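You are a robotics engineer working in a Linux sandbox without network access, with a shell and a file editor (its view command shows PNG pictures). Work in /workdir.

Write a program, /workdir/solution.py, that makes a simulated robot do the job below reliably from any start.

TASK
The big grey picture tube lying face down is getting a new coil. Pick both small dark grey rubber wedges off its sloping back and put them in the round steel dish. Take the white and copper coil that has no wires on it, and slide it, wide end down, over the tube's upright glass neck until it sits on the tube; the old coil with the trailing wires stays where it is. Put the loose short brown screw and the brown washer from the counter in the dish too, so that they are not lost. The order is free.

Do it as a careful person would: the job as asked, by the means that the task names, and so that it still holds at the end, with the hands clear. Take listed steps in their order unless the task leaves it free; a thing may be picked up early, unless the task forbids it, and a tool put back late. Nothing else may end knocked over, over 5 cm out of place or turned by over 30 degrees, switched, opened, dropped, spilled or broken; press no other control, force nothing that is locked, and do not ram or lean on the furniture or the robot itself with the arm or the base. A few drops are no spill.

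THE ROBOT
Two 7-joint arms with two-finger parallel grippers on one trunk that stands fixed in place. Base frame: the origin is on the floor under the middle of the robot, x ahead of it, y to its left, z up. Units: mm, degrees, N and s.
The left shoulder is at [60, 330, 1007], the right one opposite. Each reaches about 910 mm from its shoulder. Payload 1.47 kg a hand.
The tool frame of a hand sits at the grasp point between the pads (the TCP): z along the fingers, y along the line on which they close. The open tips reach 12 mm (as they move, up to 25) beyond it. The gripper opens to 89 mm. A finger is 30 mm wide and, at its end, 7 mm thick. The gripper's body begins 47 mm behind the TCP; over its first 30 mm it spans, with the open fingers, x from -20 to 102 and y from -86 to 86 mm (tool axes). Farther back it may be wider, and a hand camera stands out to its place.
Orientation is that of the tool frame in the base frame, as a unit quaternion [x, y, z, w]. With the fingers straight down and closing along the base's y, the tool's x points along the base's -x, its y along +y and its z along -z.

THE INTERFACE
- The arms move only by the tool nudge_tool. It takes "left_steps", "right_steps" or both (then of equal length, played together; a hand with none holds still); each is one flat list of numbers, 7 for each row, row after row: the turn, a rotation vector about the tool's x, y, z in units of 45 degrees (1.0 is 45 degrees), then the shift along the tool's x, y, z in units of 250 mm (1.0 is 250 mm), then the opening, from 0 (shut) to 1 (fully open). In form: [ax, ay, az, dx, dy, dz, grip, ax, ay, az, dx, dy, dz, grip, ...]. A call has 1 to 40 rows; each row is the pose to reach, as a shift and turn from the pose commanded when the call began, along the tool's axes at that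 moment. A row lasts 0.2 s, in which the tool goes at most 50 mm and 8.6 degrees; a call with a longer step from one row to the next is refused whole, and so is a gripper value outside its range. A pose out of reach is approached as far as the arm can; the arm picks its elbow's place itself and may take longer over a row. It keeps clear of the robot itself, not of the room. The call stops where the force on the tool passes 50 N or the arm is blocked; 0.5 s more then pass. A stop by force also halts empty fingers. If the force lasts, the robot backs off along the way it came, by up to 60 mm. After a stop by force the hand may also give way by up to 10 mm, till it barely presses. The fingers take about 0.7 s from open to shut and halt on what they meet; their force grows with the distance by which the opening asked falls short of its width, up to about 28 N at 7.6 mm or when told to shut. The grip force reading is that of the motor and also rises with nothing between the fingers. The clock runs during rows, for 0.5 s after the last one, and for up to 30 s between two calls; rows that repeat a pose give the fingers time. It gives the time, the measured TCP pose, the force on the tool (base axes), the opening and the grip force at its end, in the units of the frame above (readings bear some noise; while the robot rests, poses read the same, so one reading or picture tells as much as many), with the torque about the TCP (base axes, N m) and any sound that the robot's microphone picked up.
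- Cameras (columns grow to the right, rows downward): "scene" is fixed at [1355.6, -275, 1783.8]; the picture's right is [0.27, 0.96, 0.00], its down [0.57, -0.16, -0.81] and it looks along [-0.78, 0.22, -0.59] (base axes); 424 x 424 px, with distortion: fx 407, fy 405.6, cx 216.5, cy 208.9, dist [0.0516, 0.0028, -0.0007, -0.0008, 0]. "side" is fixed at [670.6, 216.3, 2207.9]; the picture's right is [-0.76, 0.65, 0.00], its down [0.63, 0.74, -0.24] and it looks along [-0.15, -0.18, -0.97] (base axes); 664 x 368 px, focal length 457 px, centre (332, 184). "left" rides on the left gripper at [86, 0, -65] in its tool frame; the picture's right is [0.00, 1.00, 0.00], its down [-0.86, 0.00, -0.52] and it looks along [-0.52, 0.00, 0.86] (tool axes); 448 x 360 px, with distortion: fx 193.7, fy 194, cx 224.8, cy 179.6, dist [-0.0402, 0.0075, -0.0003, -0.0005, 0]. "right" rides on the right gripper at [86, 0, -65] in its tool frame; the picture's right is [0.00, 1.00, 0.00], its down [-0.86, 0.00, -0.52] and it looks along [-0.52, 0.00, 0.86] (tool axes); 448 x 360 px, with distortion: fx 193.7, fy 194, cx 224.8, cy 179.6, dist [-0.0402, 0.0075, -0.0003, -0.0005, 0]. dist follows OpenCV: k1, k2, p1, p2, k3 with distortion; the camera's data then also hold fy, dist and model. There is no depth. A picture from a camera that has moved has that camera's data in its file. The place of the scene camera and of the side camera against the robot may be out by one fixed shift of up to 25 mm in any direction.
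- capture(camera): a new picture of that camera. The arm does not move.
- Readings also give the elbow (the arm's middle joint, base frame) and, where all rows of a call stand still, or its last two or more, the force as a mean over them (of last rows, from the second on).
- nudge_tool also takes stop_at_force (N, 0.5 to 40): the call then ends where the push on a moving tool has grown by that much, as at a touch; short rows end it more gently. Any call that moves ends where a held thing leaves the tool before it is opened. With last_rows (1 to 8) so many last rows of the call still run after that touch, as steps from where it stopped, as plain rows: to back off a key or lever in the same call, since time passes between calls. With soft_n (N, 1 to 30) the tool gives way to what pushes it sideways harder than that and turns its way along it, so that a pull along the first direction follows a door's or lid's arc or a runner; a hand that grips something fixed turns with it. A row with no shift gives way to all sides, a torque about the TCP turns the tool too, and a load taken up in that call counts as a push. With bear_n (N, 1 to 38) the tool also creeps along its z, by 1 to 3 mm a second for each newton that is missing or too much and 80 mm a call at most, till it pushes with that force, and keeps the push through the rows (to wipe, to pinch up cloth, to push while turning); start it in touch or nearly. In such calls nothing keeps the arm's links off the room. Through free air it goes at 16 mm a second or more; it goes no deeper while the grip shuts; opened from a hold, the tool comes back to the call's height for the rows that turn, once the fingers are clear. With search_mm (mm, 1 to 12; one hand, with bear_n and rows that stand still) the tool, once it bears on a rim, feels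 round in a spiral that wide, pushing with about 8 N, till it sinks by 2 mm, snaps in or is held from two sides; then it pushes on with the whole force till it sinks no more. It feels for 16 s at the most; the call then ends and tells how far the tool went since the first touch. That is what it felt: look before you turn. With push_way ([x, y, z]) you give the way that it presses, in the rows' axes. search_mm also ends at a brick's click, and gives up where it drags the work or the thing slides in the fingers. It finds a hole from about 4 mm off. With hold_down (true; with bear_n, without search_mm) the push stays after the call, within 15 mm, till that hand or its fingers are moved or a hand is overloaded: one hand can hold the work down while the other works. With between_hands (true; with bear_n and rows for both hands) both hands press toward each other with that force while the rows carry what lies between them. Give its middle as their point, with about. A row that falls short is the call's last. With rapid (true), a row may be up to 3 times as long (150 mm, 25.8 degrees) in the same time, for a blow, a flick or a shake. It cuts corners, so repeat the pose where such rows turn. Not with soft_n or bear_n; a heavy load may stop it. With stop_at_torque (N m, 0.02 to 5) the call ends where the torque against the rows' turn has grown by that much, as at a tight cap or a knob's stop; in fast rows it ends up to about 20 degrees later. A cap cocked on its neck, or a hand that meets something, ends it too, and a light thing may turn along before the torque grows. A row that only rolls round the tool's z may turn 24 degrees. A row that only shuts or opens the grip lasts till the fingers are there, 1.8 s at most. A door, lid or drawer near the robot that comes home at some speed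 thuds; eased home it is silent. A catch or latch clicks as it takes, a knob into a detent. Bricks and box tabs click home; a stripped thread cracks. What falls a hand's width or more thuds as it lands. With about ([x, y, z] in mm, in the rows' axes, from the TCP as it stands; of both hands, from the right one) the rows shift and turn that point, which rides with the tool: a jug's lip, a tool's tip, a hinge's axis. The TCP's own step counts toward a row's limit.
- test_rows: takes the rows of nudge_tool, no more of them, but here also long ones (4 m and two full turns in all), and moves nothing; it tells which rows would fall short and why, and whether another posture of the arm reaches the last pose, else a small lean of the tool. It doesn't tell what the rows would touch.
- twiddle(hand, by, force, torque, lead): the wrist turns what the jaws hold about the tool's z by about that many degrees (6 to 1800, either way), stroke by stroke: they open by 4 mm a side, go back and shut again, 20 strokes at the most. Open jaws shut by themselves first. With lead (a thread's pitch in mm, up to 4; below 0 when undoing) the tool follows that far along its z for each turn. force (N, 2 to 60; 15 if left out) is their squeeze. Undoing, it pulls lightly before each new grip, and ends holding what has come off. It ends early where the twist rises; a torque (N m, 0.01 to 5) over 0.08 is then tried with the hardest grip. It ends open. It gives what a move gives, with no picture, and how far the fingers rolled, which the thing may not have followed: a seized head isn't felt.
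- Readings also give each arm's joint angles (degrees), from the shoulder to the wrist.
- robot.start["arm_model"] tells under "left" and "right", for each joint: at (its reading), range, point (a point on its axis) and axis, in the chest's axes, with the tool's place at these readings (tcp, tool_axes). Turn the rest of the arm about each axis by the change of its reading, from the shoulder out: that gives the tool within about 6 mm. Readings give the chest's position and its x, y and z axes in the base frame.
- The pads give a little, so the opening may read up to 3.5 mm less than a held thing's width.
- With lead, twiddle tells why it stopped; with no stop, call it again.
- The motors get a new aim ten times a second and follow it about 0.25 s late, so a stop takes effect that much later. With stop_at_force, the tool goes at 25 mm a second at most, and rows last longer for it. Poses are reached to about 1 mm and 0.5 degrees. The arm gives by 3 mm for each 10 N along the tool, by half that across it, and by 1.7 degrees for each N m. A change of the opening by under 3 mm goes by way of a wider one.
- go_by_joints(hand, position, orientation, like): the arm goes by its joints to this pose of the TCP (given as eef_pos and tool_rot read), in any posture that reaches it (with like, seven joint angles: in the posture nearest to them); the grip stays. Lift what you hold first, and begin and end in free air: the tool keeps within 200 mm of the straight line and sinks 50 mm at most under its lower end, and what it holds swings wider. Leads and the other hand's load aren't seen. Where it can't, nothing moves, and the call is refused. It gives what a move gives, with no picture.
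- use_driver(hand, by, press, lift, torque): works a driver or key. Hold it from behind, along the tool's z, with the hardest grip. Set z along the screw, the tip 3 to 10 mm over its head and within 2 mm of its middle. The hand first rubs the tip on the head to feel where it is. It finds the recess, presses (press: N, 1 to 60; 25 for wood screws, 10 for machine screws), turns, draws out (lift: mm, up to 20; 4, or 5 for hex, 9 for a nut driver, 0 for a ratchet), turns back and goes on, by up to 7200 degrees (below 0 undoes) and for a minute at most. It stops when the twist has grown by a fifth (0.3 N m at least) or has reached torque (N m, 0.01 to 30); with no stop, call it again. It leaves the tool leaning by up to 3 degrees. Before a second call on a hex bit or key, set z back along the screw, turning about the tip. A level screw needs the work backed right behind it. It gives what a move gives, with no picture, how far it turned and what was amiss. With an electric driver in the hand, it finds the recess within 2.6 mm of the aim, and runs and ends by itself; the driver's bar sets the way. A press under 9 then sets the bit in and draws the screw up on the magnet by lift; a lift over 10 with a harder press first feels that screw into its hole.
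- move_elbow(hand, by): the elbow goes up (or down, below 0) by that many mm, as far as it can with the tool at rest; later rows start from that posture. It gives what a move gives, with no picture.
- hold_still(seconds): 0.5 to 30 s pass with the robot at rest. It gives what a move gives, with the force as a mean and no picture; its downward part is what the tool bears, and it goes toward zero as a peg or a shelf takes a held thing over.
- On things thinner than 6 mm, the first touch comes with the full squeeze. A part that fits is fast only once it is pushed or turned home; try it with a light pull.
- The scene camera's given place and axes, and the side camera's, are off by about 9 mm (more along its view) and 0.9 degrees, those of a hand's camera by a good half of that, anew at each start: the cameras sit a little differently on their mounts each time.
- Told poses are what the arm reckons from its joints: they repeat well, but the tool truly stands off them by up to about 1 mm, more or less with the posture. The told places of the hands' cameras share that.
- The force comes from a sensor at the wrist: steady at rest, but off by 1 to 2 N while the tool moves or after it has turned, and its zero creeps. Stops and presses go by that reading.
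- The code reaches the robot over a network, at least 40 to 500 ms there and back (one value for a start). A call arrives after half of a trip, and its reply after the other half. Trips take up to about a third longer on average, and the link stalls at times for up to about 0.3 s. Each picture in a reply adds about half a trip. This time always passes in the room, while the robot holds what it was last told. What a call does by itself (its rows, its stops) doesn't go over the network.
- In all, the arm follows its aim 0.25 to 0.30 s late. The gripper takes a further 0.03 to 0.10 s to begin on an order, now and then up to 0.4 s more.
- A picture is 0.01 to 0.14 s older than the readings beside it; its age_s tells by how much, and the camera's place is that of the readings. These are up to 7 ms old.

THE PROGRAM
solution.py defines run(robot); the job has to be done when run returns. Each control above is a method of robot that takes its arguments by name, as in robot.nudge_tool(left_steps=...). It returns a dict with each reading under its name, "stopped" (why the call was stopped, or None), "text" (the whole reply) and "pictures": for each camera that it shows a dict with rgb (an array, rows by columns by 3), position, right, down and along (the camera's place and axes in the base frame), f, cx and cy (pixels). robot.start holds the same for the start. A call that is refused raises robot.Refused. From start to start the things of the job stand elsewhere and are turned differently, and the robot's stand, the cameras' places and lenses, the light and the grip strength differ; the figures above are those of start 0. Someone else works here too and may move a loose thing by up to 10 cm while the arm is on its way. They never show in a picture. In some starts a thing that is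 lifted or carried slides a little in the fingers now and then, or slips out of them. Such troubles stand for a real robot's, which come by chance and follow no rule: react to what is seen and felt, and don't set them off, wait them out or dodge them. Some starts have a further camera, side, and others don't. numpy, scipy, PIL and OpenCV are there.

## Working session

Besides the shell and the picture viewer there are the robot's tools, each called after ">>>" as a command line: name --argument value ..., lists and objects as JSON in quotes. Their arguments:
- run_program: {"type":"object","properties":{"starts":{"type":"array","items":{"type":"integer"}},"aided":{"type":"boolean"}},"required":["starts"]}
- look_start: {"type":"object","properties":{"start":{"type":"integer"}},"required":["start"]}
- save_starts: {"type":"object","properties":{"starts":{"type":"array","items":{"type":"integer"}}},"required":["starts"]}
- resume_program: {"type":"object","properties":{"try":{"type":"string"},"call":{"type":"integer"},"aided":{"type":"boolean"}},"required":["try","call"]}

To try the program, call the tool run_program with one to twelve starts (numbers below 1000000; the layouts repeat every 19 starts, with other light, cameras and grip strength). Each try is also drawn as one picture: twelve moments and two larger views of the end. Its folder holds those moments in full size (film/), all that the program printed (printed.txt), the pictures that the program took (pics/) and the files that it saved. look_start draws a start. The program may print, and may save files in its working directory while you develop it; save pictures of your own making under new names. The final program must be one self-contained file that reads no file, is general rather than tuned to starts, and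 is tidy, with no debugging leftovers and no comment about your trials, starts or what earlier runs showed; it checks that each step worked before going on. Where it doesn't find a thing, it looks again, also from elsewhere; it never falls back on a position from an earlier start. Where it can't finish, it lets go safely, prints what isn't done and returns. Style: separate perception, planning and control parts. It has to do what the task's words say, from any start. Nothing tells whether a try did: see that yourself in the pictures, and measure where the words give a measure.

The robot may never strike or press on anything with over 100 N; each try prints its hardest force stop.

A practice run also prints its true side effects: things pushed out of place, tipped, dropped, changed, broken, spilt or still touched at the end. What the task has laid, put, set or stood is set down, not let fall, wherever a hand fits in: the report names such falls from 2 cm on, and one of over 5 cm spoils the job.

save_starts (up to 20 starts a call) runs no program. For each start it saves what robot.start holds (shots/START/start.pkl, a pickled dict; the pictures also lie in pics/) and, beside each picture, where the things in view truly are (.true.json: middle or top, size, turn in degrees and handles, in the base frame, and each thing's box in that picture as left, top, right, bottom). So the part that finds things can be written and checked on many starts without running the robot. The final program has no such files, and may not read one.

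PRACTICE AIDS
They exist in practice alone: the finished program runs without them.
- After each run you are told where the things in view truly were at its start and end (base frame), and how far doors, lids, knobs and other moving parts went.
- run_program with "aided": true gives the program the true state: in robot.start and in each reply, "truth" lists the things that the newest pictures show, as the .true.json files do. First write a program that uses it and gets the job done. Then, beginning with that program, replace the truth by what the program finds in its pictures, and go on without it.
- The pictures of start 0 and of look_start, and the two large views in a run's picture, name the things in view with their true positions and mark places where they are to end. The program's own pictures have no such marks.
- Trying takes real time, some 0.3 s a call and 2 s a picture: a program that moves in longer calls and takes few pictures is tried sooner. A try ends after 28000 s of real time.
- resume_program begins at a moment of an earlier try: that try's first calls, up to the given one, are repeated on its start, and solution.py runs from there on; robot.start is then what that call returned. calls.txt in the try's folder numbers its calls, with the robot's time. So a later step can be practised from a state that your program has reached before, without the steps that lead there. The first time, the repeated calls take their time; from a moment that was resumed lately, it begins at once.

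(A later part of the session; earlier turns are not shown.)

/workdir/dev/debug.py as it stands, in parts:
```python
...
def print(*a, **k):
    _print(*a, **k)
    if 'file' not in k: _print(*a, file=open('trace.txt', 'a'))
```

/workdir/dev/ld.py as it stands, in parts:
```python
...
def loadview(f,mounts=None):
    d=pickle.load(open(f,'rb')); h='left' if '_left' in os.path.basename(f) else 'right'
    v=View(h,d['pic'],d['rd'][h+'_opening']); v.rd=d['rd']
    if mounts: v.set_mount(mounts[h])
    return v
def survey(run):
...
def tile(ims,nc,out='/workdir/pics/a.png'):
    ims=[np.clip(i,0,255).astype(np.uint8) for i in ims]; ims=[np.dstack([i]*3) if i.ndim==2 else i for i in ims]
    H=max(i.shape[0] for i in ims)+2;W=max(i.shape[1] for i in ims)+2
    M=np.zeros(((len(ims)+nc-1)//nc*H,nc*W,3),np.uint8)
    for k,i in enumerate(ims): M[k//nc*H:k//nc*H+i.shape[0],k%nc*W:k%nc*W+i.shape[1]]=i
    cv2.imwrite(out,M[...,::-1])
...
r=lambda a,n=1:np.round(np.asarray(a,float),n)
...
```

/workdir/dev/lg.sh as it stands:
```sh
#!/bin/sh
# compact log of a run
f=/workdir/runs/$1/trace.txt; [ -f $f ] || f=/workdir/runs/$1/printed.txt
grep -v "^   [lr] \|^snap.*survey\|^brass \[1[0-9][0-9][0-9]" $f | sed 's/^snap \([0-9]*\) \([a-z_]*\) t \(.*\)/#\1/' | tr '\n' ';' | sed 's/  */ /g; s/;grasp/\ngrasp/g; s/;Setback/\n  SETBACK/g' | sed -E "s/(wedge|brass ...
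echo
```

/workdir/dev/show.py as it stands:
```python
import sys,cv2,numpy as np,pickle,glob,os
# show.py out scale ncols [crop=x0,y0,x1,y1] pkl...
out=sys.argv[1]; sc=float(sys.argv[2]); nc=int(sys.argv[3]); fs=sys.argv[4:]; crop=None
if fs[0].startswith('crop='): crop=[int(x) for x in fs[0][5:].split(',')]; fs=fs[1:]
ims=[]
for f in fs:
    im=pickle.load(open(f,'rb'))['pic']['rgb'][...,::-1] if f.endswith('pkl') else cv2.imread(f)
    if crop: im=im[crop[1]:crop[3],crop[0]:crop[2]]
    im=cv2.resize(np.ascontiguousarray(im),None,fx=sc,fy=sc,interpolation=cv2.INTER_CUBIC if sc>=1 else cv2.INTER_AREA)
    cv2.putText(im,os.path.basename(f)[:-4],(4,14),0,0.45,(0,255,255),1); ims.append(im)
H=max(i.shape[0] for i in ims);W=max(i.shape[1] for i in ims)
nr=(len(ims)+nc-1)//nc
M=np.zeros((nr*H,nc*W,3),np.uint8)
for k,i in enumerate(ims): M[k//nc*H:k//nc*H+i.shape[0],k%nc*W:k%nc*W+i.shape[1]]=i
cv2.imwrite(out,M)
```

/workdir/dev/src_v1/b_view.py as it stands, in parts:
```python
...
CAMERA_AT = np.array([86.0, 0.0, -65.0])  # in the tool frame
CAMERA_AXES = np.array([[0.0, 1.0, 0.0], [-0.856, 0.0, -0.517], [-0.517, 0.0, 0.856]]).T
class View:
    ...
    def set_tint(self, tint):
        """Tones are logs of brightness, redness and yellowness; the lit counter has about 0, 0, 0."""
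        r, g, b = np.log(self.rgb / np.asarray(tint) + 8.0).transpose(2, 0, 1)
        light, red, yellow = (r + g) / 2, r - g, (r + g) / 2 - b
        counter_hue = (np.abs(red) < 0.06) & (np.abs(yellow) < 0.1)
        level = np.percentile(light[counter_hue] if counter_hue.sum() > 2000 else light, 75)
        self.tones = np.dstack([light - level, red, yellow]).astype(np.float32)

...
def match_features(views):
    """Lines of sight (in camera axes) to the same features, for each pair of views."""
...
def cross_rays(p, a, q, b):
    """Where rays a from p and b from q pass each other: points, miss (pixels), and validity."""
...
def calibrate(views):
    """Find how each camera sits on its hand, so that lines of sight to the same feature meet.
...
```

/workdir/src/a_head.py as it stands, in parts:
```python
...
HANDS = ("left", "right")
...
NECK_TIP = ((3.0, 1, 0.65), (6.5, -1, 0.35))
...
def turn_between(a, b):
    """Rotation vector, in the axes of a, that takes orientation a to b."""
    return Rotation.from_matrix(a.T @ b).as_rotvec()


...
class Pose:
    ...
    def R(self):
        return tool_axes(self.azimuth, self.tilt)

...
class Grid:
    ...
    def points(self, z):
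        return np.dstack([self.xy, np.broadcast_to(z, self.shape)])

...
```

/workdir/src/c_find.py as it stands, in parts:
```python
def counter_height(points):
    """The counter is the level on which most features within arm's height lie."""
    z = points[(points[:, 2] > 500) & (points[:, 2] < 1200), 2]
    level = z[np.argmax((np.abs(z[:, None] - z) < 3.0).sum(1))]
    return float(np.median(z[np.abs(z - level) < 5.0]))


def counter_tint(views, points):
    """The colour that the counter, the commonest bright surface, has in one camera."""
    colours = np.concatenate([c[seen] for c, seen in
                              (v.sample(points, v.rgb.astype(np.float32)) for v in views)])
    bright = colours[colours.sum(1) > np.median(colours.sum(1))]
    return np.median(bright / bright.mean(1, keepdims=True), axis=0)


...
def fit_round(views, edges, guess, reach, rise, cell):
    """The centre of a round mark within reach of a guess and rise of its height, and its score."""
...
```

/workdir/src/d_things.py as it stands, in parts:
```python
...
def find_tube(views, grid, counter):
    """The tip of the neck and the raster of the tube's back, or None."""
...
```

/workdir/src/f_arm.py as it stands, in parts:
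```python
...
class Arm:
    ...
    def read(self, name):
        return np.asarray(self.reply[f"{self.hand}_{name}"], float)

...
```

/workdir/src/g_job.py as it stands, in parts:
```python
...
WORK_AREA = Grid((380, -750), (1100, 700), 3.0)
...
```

```bash
cd /workdir; for s in 26 29; do echo "== $s"; sh dev/lg.sh 025_start$s 900; done
```

```text
== 26
Setback: the tube's neck is not in sight.
  SETBACK: the tube's neck is not in sight.;counter 904.95 neck [ 713.2 202.4 1234.7];coil [ 872.6 -162.8 1014.5] 0.49;dish [ 622.8 -188. ] 0.57;wedge [622.6 231. ] 342.0 0.53;wedge [677.2 117.4] 69.0 0.51;spot [1135.4 -376.7] 990.0 [60.7 25. ] 0.37 0.84;spot [1205.8 -252.3] 823.5 [58.8 19. ] 0.3 0.75;spot [1149.2 -30.4] 591.75 [17.1 40.8] 0.15 0.69;spot [1144.7 -131. ] 490.5 [18. 30.] -0.44 0.73;spot [ 600. -410.] 488.25 [24. 22.5] 0.4 1.0;spot [1115.5 -363.3] 348.75 [26.6 16.2] 0.1 0.39;spot [ 537.2 -475.7] 310.5 [19.5 18. ] 0.47 1.0;spot [1114.9 -98.6] 236.25 [14.8 18. ] -0.35 0.71;survey [('coil', [873.0, -163.0, 905.0]), ('wedge', [623.0, 231.0, 1047.0]), ('wedge', [677.0, 117.0, 1048.0]), ('brass', [600.0, -410.0, 905.0]), ('brass', [537.0, -476.0, 905.0])] {'wedge': [], 'brass': []}
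grasp wedge left [ 608.7 235.5 1071.1] -18.0 35.71 0.09;#24;wedge [678.2 120. ] 75.0 0.65;wedge [623.4 232.6] 342.0 0.63;wedge [644.1 343.5] 276.0 0.31;#25;wedge [622.1 233.1] 345.0 0.57;wedge [677.9 120.7] 75.0 0.58;touch True 4.44;held 18.9;store [ 594.3 -169.4 948.7] -43.06 19.66 -1.0;#26;dish [ 630.2 -190.4] 0.72;touch True 3.63;#27;dish [ 631.4 -189.5] 0.67;count wedge 1138 1138 1;count brass 0 0 0
grasp wedge right [ 671.9 103.6 1071.8] 69.0 36.09 0.37;#28;wedge [673.8 114.2] 66.0 0.57;#29;wedge [673.4 112.7] 69.0 0.51;touch True 1.67;held 19.2;store [ 649.2 -191.4 948.7] 13.23 20.0 -1.0;#30;dish [ 623.3 -190.5] 0.78;#31;dish [ 623.6 -190.5] 0.69;touch True -2.82;#32;dish [ 622.9 -191.7] 0.71;count wedge 1977 839 1;count brass 0 0 0
grasp coil right [ 866.4 -164.1 1014.3] 11.62 60 0.0;#33;coil [ 869.9 -163. 1014.5] 0.96;#34;coil [ 870.4 -162.3 1014.5] 0.97;touch True -5.34;touch True -5.34;held 44.8;#35;collar [-0.2 -1. -4.5] 0.84;stand [ 788. -150.5 1022.3] 13.78 60.0 6.08;touch True -0.44
grasp coil left [ 786.5 -147.5 1013.5] -21.2 65 0.8;#36;coil [ 800.7 -142. 1014.5] 0.95
grasp coil left [ 794.8 -139.8 1014.3] -20.51 60 1.07;#37;coil [ 801.5 -142.4 1014.5] 0.97;#38;coil [ 801.6 -142.7 1014.5] 0.87;touch True 2.16;held 52.5;#39;collar [1.6 1.3 4.5] 0.84;#40;collar [ 1.1 -0.2 -1.5] 0.85
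  SETBACK: something is in the hand's way.;stand [ 559. 541.1 1014.8] 23.12 60.0 4.44
  SETBACK: the coil slipped out of the fingers.;fitted [ 1.1 -1.2 -65.5] 0.16;coil [ 904.9 -503.9 1014.5] 0.15;dish [ 624.5 -187.7] 0.58;spot [1160.3 -67.9] 1239.75 [26.2 56. ] 0.22 0.62;spot [ 925. -352.5] 945.0 [51. 24.] -0.05 0.82;spot [1104.1 219.3] 855.0 [14.8 64.6] 0.1 0.55;spot [1154.8 -133.7] 765.0 [17.4 53.2] -0.52 0.87;spot [1151.2 -27.2] 744.75 [24.2 51.2] 0.08 0.73;spot [1003.6 -351.8] 722.25 [41.5 25.5] 0.09 0.72;spot [1211.9 -237.7] 535.5 [40.9 20.8] -0.01 0.5;spot [ 602.6 -410. ] 501.75 [22.8 24.8] 0.43 1.0;spot [1146.6 -309.6] 474.75 [14.8 44.3] 0.17 0.7;spot [1198.6 -270.1] 443.25 [21. 24.] 0.42 0.62;spot [ 537.3 -476.3] 312.75 [19.5 18. ] 0.53 1.0;survey [('brass', [603.0, -410.0, 905.0]), ('brass', [537.0, -476.0, 905.0])] {'wedge': [1138.0, 839.0], 'brass': []}
  SETBACK: no coil is in sight.;fitted [ 4.8 -1.6 -70. ] 0.23;coil [ 959.3 -430.5 1014.5] 0.1;dish [ 623.2 -187.6] 0.58;spot [1160.9 -65. ] 1226.25 [49.6 33.8] 0.15 0.62;spot [1136.5 -377.8] 1102.5 [59.1 27.6] 0.38 0.85;spot [1206.5 -254.4] 951.75 [57.9 23.7] 0.31 0.79;spot [1149. -29.3] 627.75 [17.8 42.9] 0.13 0.72;spot [1117.9 -358. ] 560.25 [34.5 22.6] 0.07 0.38;spot [ 600.4 -409.8] 510.75 [24. 22.5] 0.4 1.0;spot [ 537.3 -476. ] 299.25 [16.1 21.5] 0.47 1.0;spot [1139. -130.7] 200.25 [14.8 14.8] -0.33 0.65;spot [1200.9 -17.3] 195.75 [11.4 18.1] 0.09 0.45;survey [('brass', [600.0, -410.0, 905.0]), ('brass', [537.0, -476.0, 905.0])] {'wedge': [1138.0, 839.0], 'brass': []}
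  SETBACK: no coil is in sight.;fitted [ 2.5 -0.6 -64. ] 0.16;coil [ 905.5 -507.5 1014.5] 0.13;dish [ 624.9 -187.2] 0.59;spot [ 931. -354.6] 1379.25 [30.8 57. ] -0.09 0.89;spot [1161.6 -68. ] 1174.5 [26. 54.8] 0.24 0.63;spot [1105.6 219.5] 895.5 [14.2 68. ] 0.15 0.55;spot [1001.7 -353. ] 857.25 [45.4 23.8] 0.17 0.76;spot [1155.2 -132.5] 794.25 [19. 53.5] -0.5 0.87;spot [1204.6 -259.2] 785.25 [53.2 23.7] 0.33 0.7;spot [1151.7 -27.2] 726.75 [22.8 50.9] 0.07 0.76;spot [1142.4 126.2] 546.75 [13.5 50.5] 0.12 0.46;spot [ 602.9 -410.1] 501.75 [23.3 24.4] 0.41 1.0;spot [ 538. -476.3] 335.25 [19.5 19.5] 0.5 1.0;spot [1146.9 -299. ] 204.75 [11. 20.9] 0.22 0.75;survey [('brass', [603.0, -410.0, 905.0]), ('brass', [538.0, -476.0, 905.0])] {'wedge': [1138.0, 839.0], 'brass': []}
  SETBACK: no coil is in sight.;fitted [ 3.9 -0.7 -68.5] 0.24;coil [ 947. -474.3 1014.5] 0.17;dish [ 623.7 -187.5] 0.58;spot [1207.9 -256.4] 967.5 [55.8 24.2] 0.36 0.77;spot [ 600.9 -409.8] 515.25 [24. 24.] 0.41 1.0;spot [1144. -130.7] 333.0 [22.5 16.5] -0.4 0.7;spot [ 537.8 -475.7] 299.25 [19.5 18. ] 0.49 1.0;spot [1116.7 -98.1] 204.75 [13.4 17.4] -0.34 0.72;spot [1201.6 -17.7] 191.25 [11.4 19. ] 0.08 0.42;survey [('brass', [601.0, -410.0, 905.0]), ('brass', [538.0, -476.0, 905.0])] {'wedge': [1138.0, 839.0], 'brass': []}
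grasp brass right [ 600.9 -409.8 928.1] -8.39 0 0.0;#73;spot [ 606. -411.7] 535.5 [24. 25.5] 0.49 1.0;spot [ 539.4 -476. ] 375.75 [18. 24.] 0.55 1.0;#74;spot [ 606.8 -411.1] 587.25 [24. 27.] 0.52 1.0;spot [ 541.8 -477.4] 328.5 [27.6 15.4] 0.42 0.97;touch True 4.54;held 25.5;store [ 636.7 -165. 943.3] 15.96 0.0 0.5
  SETBACK: the screw or washer slipped out of the fingers.;fitted [ 0.1 -2.1 -64. ] 0.16;coil [ 905.6 -505. 1014.5] 0.15;dish [ 624.8 -187.2] 0.59;spot [1163.4 -68.5] 1221.75 [29.1 55.7] 0.22 0.64;spot [1107.8 219.6] 918.0 [14.2 68.5] 0.14 0.54;spot [1154.9 -27.8] 776.25 [49.5 24. ] 0.09 0.74;spot [1156.3 -133.5] 706.5 [16.9 49.9] -0.48 0.86;spot [1201.4 -270.8] 477.0 [21.6 24.5] 0.41 0.62;spot [1211.4 -244.9] 364.5 [15.3 29.2] -0.0 0.38;spot [ 537.8 -476.4] 328.5 [17. 21.2] 0.52 1.0;spot [1147.4 -299.1] 256.5 [13.4 23.4] 0.23 0.73;survey [('brass', [538.0, -476.0, 905.0])] {'wedge': [1138.0, 839.0], 'brass': []};#83;dish [ 627.7 -191.5] 0.65;count wedge 2431 454 0;count brass 457 457 1
grasp brass right [ 537.8 -476.4 928.1] -17.03 0 0.0;#84;spot [ 540.7 -477.3] 405.0 [19.5 21. ] 0.61 1.0;spot [ 465. -413.3] 317.25 [27.6 14.3] -0.15 1.0;#85;spot [ 540.3 -477.2] 477.0 [21. 25.5] 0.63 1.0;touch True 4.84;held 20.6;store [ 614.7 -214. 943.6] 11.81 0.0 0.5;#86;dish [ 625.7 -188.1] 0.75;touch True -1.06;#87;dish [ 625.5 -189.5] 0.75;count wedge 2177 200 0;count brass 938 481 1
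  SETBACK: no coil is in sight.;fitted [ 3.9 -1.5 -68.5] 0.21;coil [ 947.8 -475.9 1014.5] 0.15;dish [ 623.8 -187.6] 0.59;survey [] {'wedge': [1138.0, 839.0], 'brass': [457.0, 481.0]}
  SETBACK: no coil is in sight.;fitted [ 2.6 -0.6 -64. ] 0.13;coil [ 911.7 -491.3 1014.5] 0.12;dish [ 625.2 -187.5] 0.59;survey [] {'wedge': [1138.0, 839.0], 'brass': [457.0, 481.0]}
  SETBACK: no coil is in sight.;fitted [ 4.5 -0.8 -68.5] 0.23;coil [ 947.5 -479.4 1014.5] 0.14;dish [ 624. -187.5] 0.59;survey [] {'wedge': [1138.0, 839.0], 'brass': [457.0, 481.0]}
  SETBACK: no coil is in sight.;Not in place: 1 x coil.;

== 29
counter 900.93 neck [ 660.7 248.7 1231.4];coil [ 837.3 -118.2 1010.4] 0.69;dish [ 536.2 -135.5] 0.6;wedge [625.3 164.1] 69.0 0.57;wedge [571.1 275.2] 345.0 0.55;wedge [1075. -39.3] 42.0 0.39;spot [ 972.4 -496.6] 1066.5 [53. 23.4] 1.31 0.64;spot [1030.2 -477.5] 985.5 [69. 16.5] 0.91 0.49;spot [1106.7 -12.6] 949.5 [41.5 29.5] 0.07 0.73;spot [1153. -134.9] 630.0 [20.6 40.7] 0.35 0.64;spot [1099. -256.8] 560.25 [16.3 43.5] 0.24 0.67;spot [ 605.2 -301.5] 542.25 [25.5 24. ] 0.49 1.0;spot [1183.6 86.8] 398.25 [30. 16.5] 0.05 0.0;spot [ 655.4 -405.9] 342.0 [19.5 19.5] 0.53 1.0;spot [1164. -337.6] 303.75 [17. 20.2] 0.24 0.47;spot [1154.1 -217.3] 294.75 [19.1 18. ] 0.32 0.68;spot [1117.3 -137.1] 283.5 [15. 24.] 0.33 0.63;spot [1173. 117.5] 267.75 [12.5 26.2] 0.09 0.0;spot [1102.8 -311.9] 213.75 [18.1 14.1] 0.05 0.48;survey [('coil', [837.0, -118.0, 901.0]), ('wedge', [625.0, 164.0, 1044.0]), ('wed
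grasp wedge right [ 620. 150.3 1067.9] 69.0 36.08 0.31;#8;wedge [570.8 280.4] 339.0 0.52;wedge [625.5 167.4] 69.0 0.52;#9;wedge [570.3 280.8] 339.0 0.55;wedge [625. 166.4] 69.0 0.57;touch True -0.46;held 18.9;store [ 554.4 -138.5 944.7] 21.18 20.01 -1.0;#10;dish [ 537.4 -136. ] 0.79;touch True -6.25;touch True -6.15;#11;dish [ 535.9 -136. ] 0.64;count wedge 1124 1124 1;count brass 0 0 0
grasp wedge left [ 556.9 279. 1067.4] -15.0 35.92 0.1;#12;wedge [571.3 274.7] 345.0 0.65;wedge [591.4 386.6] 276.0 0.35;#13;wedge [570.8 275. ] 345.0 0.56;touch True 2.58;held 18.9;store [ 507.4 -117. 944.7] -44.98 20.0 -1.0;#14;dish [ 534.4 -135.6] 0.68;touch True -4.34;touch True -4.14;#15;dish [ 533.6 -136.9] 0.64;count wedge 2448 1324 1;count brass 0 0 0
grasp coil left [ 829.6 -115.7 1009.5] -17.97 65 3.62;#16;coil [ 836.7 -120.2 1010.4] 0.9;#17;coil [ 836.3 -120.3 1010.4] 0.97;touch True -0.52;held 54.7;#18;collar [-0.7 -2.2 0. ] 0.94;#19;collar [-0.9 1.4 1.5] 0.94;#20;collar [ 0.5 -0.9 -1.5] 0.94;tip [-2.8 0.6 -6. ] 0.93;#21;collar [ 0.2 -0.3 0. ] 0.93;tip [-0.4 -0. -6.1] 0.93;seat True 62.85;#22;fitted [ -6.5 0.6 -64. ] 0.58
grasp brass right [ 605.2 -301.5 924.1] 2.99 0 0.0;#23;spot [ 607. -302.8] 542.25 [22.5 25.5] 0.53 1.0;spot [ 655.3 -406. ] 414.0 [22.3 21.2] 0.69 1.0;#24;spot [ 608.2 -302.1] 585.0 [25.5 26.5] 0.57 1.0;spot [ 655.6 -404.9] 434.25 [21.5 23.5] 0.64 1.0;touch True 0.92;held 0.0
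  SETBACK: the fingers did not close on the screw or washer.;fitted [ -2.2 0.5 -68.5] 0.45;dish [ 536.5 -135.5] 0.63;spot [1113.7 -14.7] 1323.0 [31.9 63.6] 0.13 0.77;spot [1030.1 -475. ] 1001.25 [61.7 18.6] 1.08 0.59;spot [1095.6 -342.3] 742.5 [22.8 43.6] 0.36 0.6;spot [1156.7 -146.6] 576.0 [17.2 45. ] 0.3 0.62;spot [1135. 68.8] 560.25 [10.8 57.9] 0.11 0.41;spot [ 666.9 -254.5] 519.75 [24. 24.] 0.47 1.0;spot [1154.5 -216.4] 447.75 [21. 24.] 0.31 0.58;spot [ 654.9 -406.2] 346.5 [19.5 19.5] 0.55 1.0;spot [1027.3 -528.4] 324.0 [10.3 33.2] 0.81 0.56;spot [ 971.2 -513.2] 303.75 [15. 21.] 1.22 0.52;survey [('brass', [667.0, -255.0, 901.0]), ('brass', [655.0, -406.0, 901.0])] {'wedge': [1124.0, 1324.0], 'brass': []}
grasp brass right [ 666.9 -254.5 924.1] 7.09 0 0.0;#33;spot [ 669.4 -254.9] 549.0 [24.8 25.5] 0.51 1.0;#34;spot [ 670.1 -254.3] 594.0 [25.5 27. ] 0.56 1.0;touch True 0.72;held 25.6;store [ 523.5 -158.1 939.3] 20.35 0.0 0.52;#35;dish [ 538.1 -134.6] 0.66;touch True -5.9;touch True -6.0;#36;dish [ 537.2 -134.9] 0.66;count wedge 2518 70 0;count brass 562 562 1
grasp brass right [ 654.9 -406.2 924.1] -7.3 0 0.0;#37;spot [ 654.7 -406.2] 380.25 [19.5 21. ] 0.67 1.0;#38;spot [ 654.9 -406.3] 472.5 [22.3 24.4] 0.62 1.0;touch True 0.62;held 20.8;store [ 550.2 -112.4 939.6] 23.94 0.0 0.5;#39;dish [ 539.3 -135.1] 0.47;touch True -3.49;touch True -3.39;#40;dish [ 536.6 -135.4] 0.58;count wedge 2640 192 0;count brass 951 389 1;Done: the coil sits on the tube; the wedges, the screw and the washer are in the dish.;
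```

View /workdir/runs/025_start26/film.png

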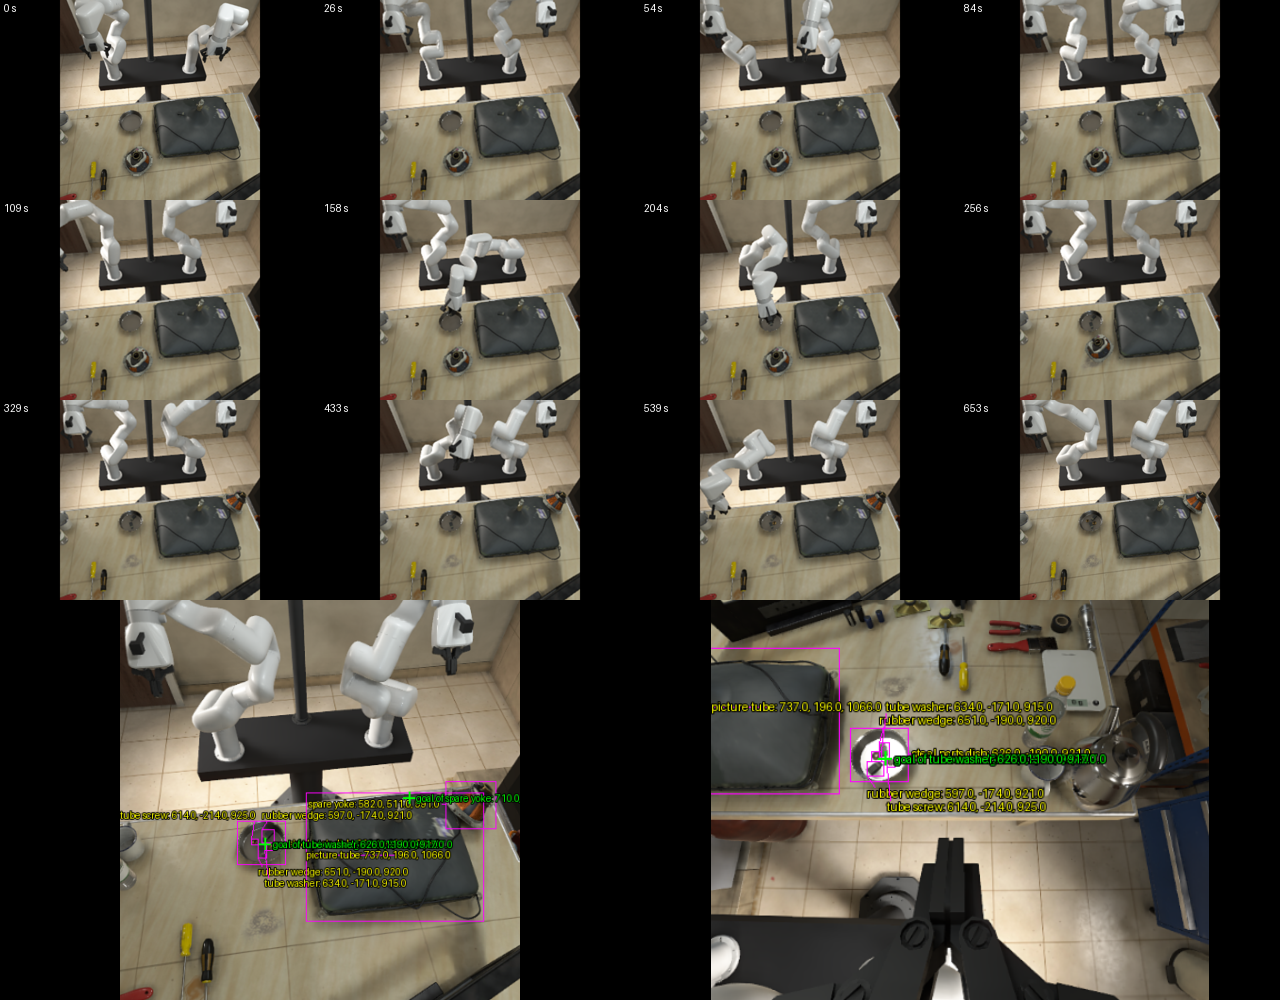

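```bash
cd /workdir && python3 dev/show.py pics/a.png 1 4 runs/025_start26/snap0[0-7]*.pkl; grep -n "" runs/025_start26/trace.txt | grep -v "spot\|survey t" | sed -n '/snap 39/,/fitted/p' | cut -c1-200; grep -n "" runs/025_start26/trace.txt | sed -n '/snap 74/,/snap 75/p' | cut -c1-220
```

```text
175:snap 39 take t 283.3
176:collar [1.6 1.3 4.5] 0.84
177:   l [ 704.6  201.  1365.3] -11 60 51.4 [-0.2  0.  -4.7] 
178:snap 40 seat t 291.8
179:collar [ 1.1 -0.2 -1.5] 0.85
180:   l [ 704.4  202.2 1365.2] -11 60 51.4 [-0.2  0.  -4.7] 
181:   l [ 704.   202.7 1255.7] -11 60 51.4 [-0.3  0.2 -3.2] stopped in row 13 (left hand): the force on the tool changed by as much as was asked; the 
182:   l [ 704.7  202.9 1253.9] -11 60 51.1 [ 0.2  0.8 -4.8] stopped in row 2 (left hand): the force on the tool changed by as much as was asked; the c
183:Setback: something is in the hand's way.
184:   l [ 704.8  202.  1366.4] -11 60 51.1 [ 0.1  0.1 -4.8] 
185:stand [ 559.   541.1 1014.8] 23.12 60.0 4.44
186:   l [ 564.6  523.8 1093.1] 21 60 0.0 [ 0.4  0.3 -0.8] stopped in row 29 (left hand): the held thing left the tool; the commanded pose is now the
187:Setback: the coil slipped out of the fingers.
188:   l [ 360.3  399.  1350. ] 0 45 0.0 [ 0.   0.  -0.1] 
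189:   l [ 430.3  219.3 1329.9] 20 48 0.0 [-0.1  0.3 -0.2] 
191:   l [ 480.    40.8 1320.1] -25 40 0.0 [0.1 0.  0. ] 
193:   l [ 559.4  180.6 1329.2] -5 30 0.0 [ 0.1 -0.3 -0.1] 
195:   l [ 520.   419.3 1340.2] -15 35 0.0 [ 0.  -0.2  0.2] 
197:   l [ 359.8  399.7 1349.1] 0 45 0.0 [ 0.2 -0.2  0.1] 
198:   r [ 430.  -420.  1299.7] 15 38 0.0 [-0.8  0.2  0. ] 
200:   r [ 580.2 -379.8 1280.1] -10 30 0.0 [-0.3  1.  -0.4] 
202:   r [ 539.9 -129.6 1298.9] 5 25 0.0 [-0.3  0.6 -0.2] 
204:   r [ 469.4 -160.6 1320.1] 40 48 0.0 [0.2 0.5 0. ] 
206:   r [ 362.  -400.6 1349.2] 0 45 0.0 [-0.3  0.5 -0.4] 
207:fitted [  1.1  -1.2 -65.5] 0.16
323:snap 74 find_again t 455.6
324:spot [ 606.8 -411.1] 587.25 [24. 27.] 0.52 1.0
325:spot [ 541.8 -477.4] 328.5 [27.6 15.4] 0.42 0.97
326:   r [ 607.1 -411.3  964.6] -8 0 46.5 [ 0.3  0.2 -0.3] 
327:   r [ 606.9 -410.9  923.6] -8 0 46.5 [0.3 0.4 0.8] stopped in row 16 (right hand): the force on the tool changed by as much as was asked; the
328:touch True 4.54
329:   r [ 607.  -410.9  924.5] -8 0 46.5 [ 0.1  0.1 -0.2] 
330:held 25.5
331:   r [ 606.3 -411.2  982.3] -8 0 25.5 [ 0.1 -0.5  0.1] 
332:store [ 636.7 -165.   943.3] 15.96 0.0 0.5
333:   r [ 636.8 -169.   992.6] 15 0 0.0 [-0.2 -0.1  0.6] stopped in row 17 (right hand): the held thing left the tool; the commanded pose is now th
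334:Setback: the screw or washer slipped out of the fingers.
335:   r [ 361.1 -402.7 1349.2] 0 45 0.0 [ 0.  -0.5  0.6] 
336:   l [ 430.3  219.7 1329.8] 20 48 0.0 [-0.3  0.  -0.1] 
337:snap 75 survey t 481.0
```

View /workdir/pics/a.png

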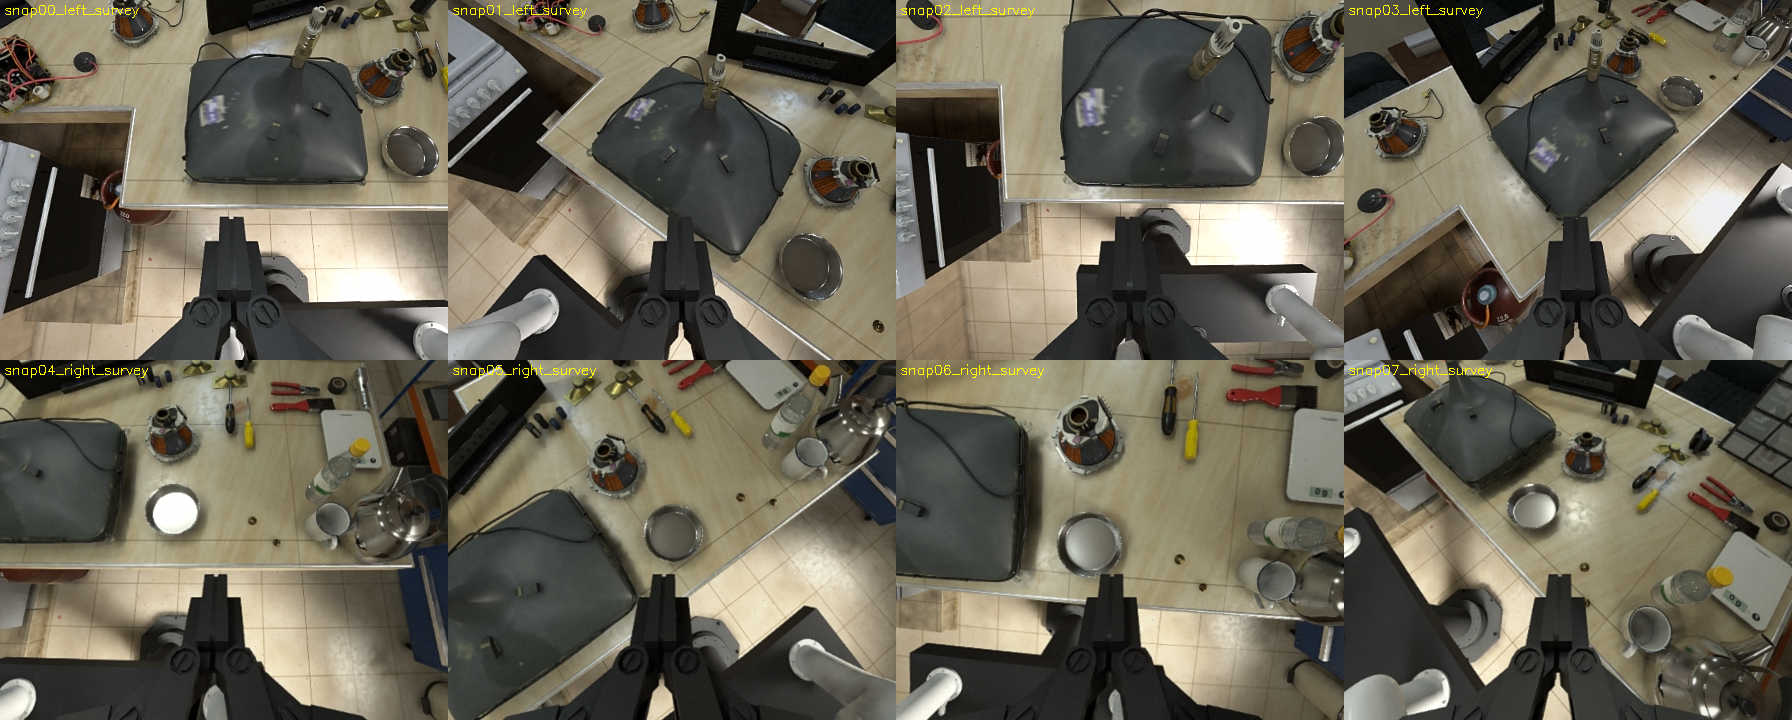

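```bash
cd /workdir && cat > dev/t14.py <<'EOF'
exec(open('/workdir/dev/ld.py').read())
run='/workdir/runs/025_start26'
F=sorted(glob.glob(run+'/*survey.pkl'))
for k in range(5):
    V=[loadview(f) for f in F[8*k:8*k+8]]
    m,P=calibrate(V); z=counter_height(P)
    print(k,[r(np.r_[m[h][:3],np.degrees(m[h][3:])],2) for h in HANDS],len(P),'z',r(z), 'pairs',[(i,j,len(a)) for i,j,a,b in match_features(V)] if k==0 else '')
    for h in HANDS:
        own=[v for v in V if v.hand==h]; t=counter_tint(own,WORK_AREA.points(z))
        for v in own: v.set_tint(t)
    tip,sc=fit_round(V,NECK_TIP,np.array([710,200,1232.]),12,12,0.7); print('  tip',r(tip),r(sc,2), 'tube', (find_tube(V,WORK_AREA,z) or [None])[0])
V=[loadview(f) for f in F[:16]]
m,P=calibrate(V); z=counter_height(P)
print('both',[r(np.r_[m[h][:3],np.degrees(m[h][3:])],2) for h in HANDS],len(P),'z',r(z))
EOF
python3 dev/t14.py
```

```text
0 [array([-5.61, -7.03, 10.61, -0.57,  0.36, -0.07]), array([ 5.39, -3.5 ,  5.22, -0.27, -0.01,  0.81])] 555 z 905.3 pairs [(0, 1, 161), (0, 2, 121), (0, 3, 110), (0, 4, 43), (0, 5, 46), (0, 6, 50), (0, 7, 34), (1, 2, 89), (1, 3, 68), (1, 4, 63), (1, 5, 61), (1, 6, 53), (1, 7, 44), (2, 3, 65), (2, 4, 22), (2, 5, 30), (2, 6, 42), (2, 7, 20), (3, 4, 36), (3, 5, 41), (3, 6, 48), (3, 7, 36), (4, 5, 99), (4, 6, 87), (4, 7, 94), (5, 6, 105), (5, 7, 61), (6, 7, 53)]
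  tip [ 714.4  201.7 1230.5] 0.86 tube None
1 [array([-4.33, -2.78, 18.11, -0.68,  0.17, -0.43]), array([ 0.87, -8.42,  8.73, -0.66,  0.23,  0.2 ])] 491 z 896.4 pairs 
  tip [ 713.5  204.9 1223. ] 0.77 tube [ 712.32197819  204.39473547 1226.17892004]
2 [array([ 0.95, -1.44, 30.19, -0.01,  0.7 , -0.22]), array([ 6.61, -3.75, 13.2 , -0.18, -0.08,  0.3 ])] 464 z 899.1 pairs 
  tip [ 700.2  204.5 1230.5] 0.38 tube None
3 [array([-5.11, -4.04,  6.37, -0.66,  0.27, -0.16]), array([ 7.08, -4.97, -1.52, -0.53,  0.11,  0.42])] 469 z 907.0 pairs 
  tip [ 714.   202.3 1232. ] 0.72 tube None
4 [array([-3.37, -0.4 , 15.43, -0.4 ,  0.15, -0.59]), array([ 6.17, -5.04, 10.52, -0.01, -0.14, -0.27])] 500 z 895.8 pairs 
  tip [ 709.4  204.6 1227.5] 0.89 tube [ 709.14501942  204.75720232 1227.75546262]
both [array([-3.46, -2.59, 12.91, -0.64,  0.21, -0.45]), array([ 4.48, -4.75,  5.8 , -0.33,  0.04,  0.19])] 1856 z 900.6
```

```bash
cd /workdir && cat > dev/t15.py <<'EOF'
exec(open('/workdir/dev/ld.py').read())
for run in sorted(glob.glob('/workdir/runs/0[012][159]_start*')):
    F=sorted(glob.glob(run+'/*survey.pkl'))[:8]
    if len(F)<8: continue
    V=[loadview(f) for f in F]
    m,P=calibrate(V); z=counter_height(P)
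    pairs=match_features(V); ms=[]
    for i,j,a,b in pairs:
        _,miss,valid=cross_rays(V[i].p,a@V[i].R.T,V[j].p,b@V[j].R.T); ms+=list(miss[valid&(np.abs(miss)<2)])
    d=pickle.load(open(F[0],'rb'))['pic']; d2=pickle.load(open(F[4],'rb'))['pic']
    print(run[-11:],[r(np.r_[m[h][:3],np.degrees(m[h][3:])],1).tolist() for h in HANDS],len(P),'z',r(z),'med',r(np.median(np.abs(ms)),2),len(ms),r(d['f']),r(d2['f']),d.get('age_s'),r(d['dist'][:2],3))
EOF
python3 dev/t15.py
```

```text
/009_start1 [[4.2, 3.1, -12.8, -0.2, 0.1, -0.1], [1.5, 5.5, -2.0, 0.0, -0.3, -0.1]] 726 z 902.3 med 0.26 896 193.7 193.7 0.021 [-0.04   0.008]
009_start11 [[1.9, 7.1, -4.6, 0.1, 0.2, 0.0], [0.8, 0.2, -11.2, 0.1, 0.8, -0.4]] 517 z 900.7 med 0.25 621 193.7 193.7 0.099 [-0.04   0.008]
009_start12 [[2.7, -2.8, -0.3, 0.0, 0.2, 0.3], [4.9, 1.3, 1.0, 0.0, -0.6, -0.1]] 509 z 900.4 med 0.2 610 193.7 193.7 0.038 [-0.04   0.008]
009_start14 [[4.6, 7.5, -2.6, 0.3, 0.3, 0.1], [1.2, -0.6, -1.4, 0.3, 0.1, 0.2]] 656 z 902.5 med 0.2 791 193.7 193.7 0.014 [-0.04   0.008]
009_start17 [[0.2, 7.4, -10.6, -0.2, 0.2, -0.3], [-1.1, 3.0, 7.6, 0.2, 0.0, 0.3]] 637 z 900.2 med 0.22 770 193.7 193.7 0.033 [-0.04   0.008]
/009_start2 [[-2.3, -5.9, 6.0, -0.0, -0.0, -0.5], [-1.0, -3.9, 4.3, -0.0, -0.1, -0.1]] 713 z 901.9 med 0.27 859 193.7 193.7 0.109 [-0.04   0.008]
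/009_start3 [[-5.1, -5.7, 5.4, 0.1, -0.2, 0.4], [-1.5, -2.4, 6.8, -0.2, 0.2, 0.6]] 662 z 899.2 med 0.2 817 193.7 193.7 0.039 [-0.04   0.008]
/009_start5 [[0.7, 3.8, -3.7, -0.4, -0.2, -0.3], [0.3, 3.3, -5.7, -0.6, -0.3, 0.4]] 543 z 900.1 med 0.21 652 193.7 193.7 0.024 [-0.04   0.008]
/009_start7 [[0.0, 2.9, 4.4, 0.5, 0.4, -0.5], [2.4, 3.1, 3.6, -0.4, 0.1, -0.2]] 552 z 900.4 med 0.18 668 193.7 193.7 0.025 [-0.04   0.008]
/009_start8 [[1.1, 1.5, 8.5, 0.0, 0.4, 0.2], [-0.5, 3.0, 2.1, 0.1, 0.1, -0.3]] 619 z 899.5 med 0.22 735 193.7 193.7 0.024 [-0.04   0.008]
011_start19 [[-1.9, -2.2, -1.0, -0.0, 0.4, 0.3], [5.6, 0.5, 1.3, 0.2, -0.3, 0.1]] 680 z 900.4 med 0.22 829 193.7 193.7 0.07 [-0.04   0.008]
011_start20 [[-0.8, -0.7, 6.3, -0.3, 0.5, -0.3], [-3.1, 0.5, -0.2, -0.1, -0.2, 0.7]] 583 z 899.5 med 0.25 694 193.7 193.7 0.033 [-0.04   0.008]
011_start21 [[3.4, -4.2, -6.5, -0.0, 0.1, 0.1], [2.6, 1.4, 2.3, 0.3, -0.2, 0.1]] 669 z 900.8 med 0.21 777 193.7 193.7 0.044 [-0.04   0.008]
011_start23 [[2.6, -4.1, -11.6, 0.2, 0.5, -0.3], [3.1, -0.8, 4.7, -0.4, 0.4, 0.1]] 607 z 900.2 med 0.25 726 193.7 193.7 0.023 [-0.04   0.008]
011_start24 [[-2.8, 1.1, -1.3, -0.4, -0.6, -0.2], [-0.2, -1.0, -7.2, 0.1, -0.3, -0.0]] 642 z 900.4 med 0.22 788 193.7 193.7 0.029 [-0.04   0.008]
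011_start27 [[0.1, 0.6, 5.9, -0.2, 0.3, -0.5], [4.8, 4.6, 1.2, 0.2, 0.4, 0.7]] 509 z 899.9 med 0.27 610 193.7 193.7 0.024 [-0.04   0.008]
025_start25 [[1.6, -2.5, -2.7, -0.1, 0.3, 0.3], [-0.7, -0.9, 0.9, -0.3, 0.2, 0.0]] 797 z 899.1 med 0.2 984 193.7 193.7 0.107 [-0.04   0.008]
025_start26 [[-5.6, -7.0, 10.6, -0.6, 0.4, -0.1], [5.4, -3.5, 5.2, -0.3, -0.0, 0.8]] 555 z 905.3 med 0.3 669 193.7 193.7 0.087 [-0.04   0.008]
025_start28 [[4.9, -0.5, -4.4, 0.1, 0.2, 0.1], [2.8, 0.3, -1.0, -0.1, -0.5, 0.5]] 769 z 902.6 med 0.2 916 193.7 193.7 0.031 [-0.04   0.008]
025_start29 [[1.5, 3.9, 0.3, 0.1, -0.1, -0.3], [0.0, -3.4, 0.3, -0.4, 0.6, -0.0]] 690 z 900.9 med 0.22 845 193.7 193.7 0.104 [-0.04   0.008]
```

```bash
cd /workdir && cat > dev/t16.py <<'EOF'
exec(open('/workdir/dev/ld.py').read())
for run in ['/workdir/runs/025_start26','/workdir/runs/025_start25','/workdir/runs/025_start29']:
    F=sorted(glob.glob(run+'/*survey.pkl'))[:16]
    print(run); print(open(run+'/calls.txt').read()[:600])
    for f in F:
        v=loadview(f); h=v.hand; rd=v.rd
        R=Rotation.from_quat(rd[h+'_tool_rot']).as_matrix(); p=np.array(rd[h+'_eef_pos'])
        d=pickle.load(open(f,'rb'))['pic']
        print(os.path.basename(f)[:12], rd['t'], d['age_s'], r((v.told_p-p)@R-CAMERA_AT), r(np.degrees(turn_between(R@CAMERA_AXES,v.told_R)),2))
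EOF
python3 dev/t16.py
```

```text
/workdir/runs/025_start26
1 3.5 s go_by_joints
2 7.7 s go_by_joints
3 8.9 s nudge_tool
4 10.1 s nudge_tool
5 11.7 s nudge_tool
6 13.3 s nudge_tool
7 13.6 s capture
8 16.4 s nudge_tool
9 16.6 s capture
10 19.6 s nudge_tool
11 19.8 s capture
12 23.2 s nudge_tool
13 23.4 s capture
14 26.4 s nudge_tool
15 28.0 s nudge_tool
16 29.7 s nudge_tool
17 30.0 s capture
18 32.9 s nudge_tool
19 33.1 s capture
20 36.1 s nudge_tool
21 36.4 s capture
22 39.5 s nudge_tool
23 39.8 s capture
24 43.0 s nudge_tool
25 46.0 s nudge_tool
26 47.2 s nudge_tool
27 48.2 s nudge_tool
28 50.6 s nudge_tool
29 50.9 s capture
30 54.0 s nudge_tool
31 54
snap00_left_ 13.3 0.087 [-1.3  0.5  1.5] [ 0.01 -0.01  0.01]
snap01_left_ 16.4 0.093 [-1.2  0.2  1.5] [-0.06  0.04  0.01]
snap02_left_ 19.6 0.101 [-0.2  0.2  1.8] [0.   0.   0.05]
snap03_left_ 23.2 0.09 [-1.   0.4  1.4] [-0.01 -0.05 -0.12]
snap04_right 29.7 0.105 [-0.6 -0.2  0.3] [-0.09 -0.05 -0.11]
snap05_right 32.9 0.095 [-0.4  0.2  0.8] [0.03 0.06 0.09]
snap06_right 36.1 0.103 [-0.8 -0.5  0.4] [ 0.02  0.02 -0.05]
snap07_right 39.5 0.101 [-0.  -0.7  0.5] [-0.07 -0.    0.  ]
snap08_left_ 50.6 0.088 [-0.8  0.4  1.7] [-0.04  0.    0.04]
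snap09_left_ 54.0 0.076 [-0.9  0.3  1.7] [ 0.07  0.08 -0.09]
snap100_righ 609.2 0.073 [-0.6 -0.5 -0. ] [ 0.01 -0.04 -0.03]
snap101_righ 611.8 0.092 [-1.2 -0.1  0.2] [ 0.01 -0.07 -0.04]
snap102_righ 614.8 0.078 [-0.9 -0.1  0.4] [-0.02 -0.   -0.06]
snap103_righ 618.0 0.099 [-0.5 -0.8  0.7] [-0.07 -0.02 -0.05]
snap104_left 624.8 0.079 [-0.8  0.1  1.8] [-0.06  0.04 -0.11]
snap105_left 627.8 0.099 [-1.   0.4  1.3] [-0.11 -0.04 -0.06]
/workdir/runs/025_start25
1 3.2 s go_by_joints
2 6.8 s go_by_joints
3 7.8 s nudge_tool
4 8.9 s nudge_tool
5 10.5 s nudge_tool
6 11.9 s nudge_tool
7 12.0 s capture
8 14.5 s nudge_tool
9 14.5 s capture
10 17.2 s nudge_tool
11 17.3 s capture
12 20.4 s nudge_tool
13 20.4 s capture
14 23.1 s nudge_tool
15 24.5 s nudge_tool
16 25.9 s nudge_tool
17 26.0 s capture
18 28.6 s nudge_tool
19 28.7 s capture
20 31.4 s nudge_tool
21 31.5 s capture
22 34.3 s nudge_tool
23 34.4 s capture
24 37.3 s nudge_tool
25 52.4 s nudge_tool
26 55.1 s nudge_tool
27 55.2 s test_rows
28 55.2 s capture
29 60.1 s nudge_tool
30 60.2 s capture
31 61.7 s 
snap00_left_ 11.9 0.107 [-1.2  0.3  1.5] [-0.11 -0.04  0.18]
snap01_left_ 14.5 0.094 [-1.3  0.1  1.3] [ 0.02 -0.07  0.06]
snap02_left_ 17.2 0.093 [-0.9  0.2  2.2] [-0.06 -0.07  0.05]
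snap03_left_ 20.4 0.088 [-1.6  0.3  1.3] [-0.06  0.07  0.1 ]
snap04_right 25.9 0.078 [-0.2 -0.8  0.5] [-0.11 -0.1   0.05]
snap05_right 28.6 0.104 [-1.2 -1.1  0.1] [-0.04 -0.04 -0.02]
snap06_right 31.4 0.08 [-0.7 -0.9  0.6] [-0.04 -0.11  0.05]
snap07_right 34.3 0.079 [ 0.1 -1.2  1. ] [-0.09 -0.08  0.12]
/workdir/runs/025_start29
1 3.3 s go_by_joints
2 6.9 s go_by_joints
3 7.9 s nudge_tool
4 9.0 s nudge_tool
5 10.4 s nudge_tool
6 11.8 s nudge_tool
7 12.0 s capture
8 14.5 s nudge_tool
9 14.7 s capture
10 17.4 s nudge_tool
11 17.5 s capture
12 20.7 s nudge_tool
13 20.8 s capture
14 23.6 s nudge_tool
15 25.0 s nudge_tool
16 26.4 s nudge_tool
17 26.6 s capture
18 29.2 s nudge_tool
19 29.3 s capture
20 32.0 s nudge_tool
21 32.2 s capture
22 35.1 s nudge_tool
23 35.2 s capture
24 38.2 s nudge_tool
25 53.0 s nudge_tool
26 57.7 s nudge_tool
27 57.8 s test_rows
28 57.9 s capture
29 62.8 s nudge_tool
30 63.0 s capture
31 64.5 s 
snap00_left_ 11.8 0.104 [-1.1  0.4  1.1] [ 0.02  0.02 -0.07]
snap01_left_ 14.5 0.089 [-1.1 -0.   1.3] [-0.01 -0.07 -0.17]
snap02_left_ 17.4 0.087 [-0.8  0.4  1.5] [ 0.04  0.07 -0.14]
snap03_left_ 20.7 0.083 [-0.9  0.2  1.2] [ 0.05  0.06 -0.09]
snap04_right 26.4 0.091 [-0.1 -1.1  0.5] [ 0.    0.03 -0.1 ]
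snap05_right 29.2 0.092 [-0.1 -0.2 -0.2] [-0.05 -0.02 -0.14]
snap06_right 32.0 0.09 [ 0.  -1.2  0.8] [-0.06  0.06 -0.15]
snap07_right 35.1 0.087 [ 0.3 -0.7  1. ] [-0.09 -0.01 -0.08]
snap25_left_ 210.5 0.097 [-1.  -0.2  1.2] [ 0.02  0.09 -0.08]
snap26_left_ 213.6 0.094 [-0.6 -0.1  1.5] [-0.06  0.04 -0.13]
snap27_left_ 215.9 0.073 [-0.4  0.9  1.8] [-0.09 -0.01 -0.14]
snap28_left_ 218.5 0.094 [-0.7  0.2  1.5] [-0.08  0.01 -0.12]
snap29_right 223.7 0.103 [-0.1 -1.1  0.5] [-0.01  0.01 -0.18]
snap30_right 226.1 0.095 [-0.5 -0.5  0.6] [ 0.07  0.08 -0.17]
snap31_right 228.8 0.093 [ 0.2 -0.7  0.6] [-0.02  0.07 -0.07]
snap32_right 231.6 0.08 [ 0.4 -0.6  1. ] [-0.06 -0.01 -0.07]
```

```bash
cd /workdir && cat > dev/t17.py <<'EOF'
exec(open('/workdir/dev/ld.py').read())
ims=[]
for run in ['009_start1','009_start11','009_start2','011_start23','025_start26','025_start28']:
    F=sorted(glob.glob('/workdir/runs/'+run+'/snap0[0-7]*survey.pkl'))
    for k in (0,4):
        im=np.median([loadview(f).rgb for f in F[k:k+4]],axis=0)[195:360,145:305]
        im=255*(im/255)**0.55
        ims.append(cv2.resize(im,None,fx=2.8,fy=2.8,interpolation=cv2.INTER_CUBIC))
tile(ims,4)
EOF
python3 dev/t17.py; python3 dev/show.py pics/b.png 2 2 runs/025_start26/snap40*.pkl runs/025_start29/snap19*.pkl
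```

```text
(no output)
```

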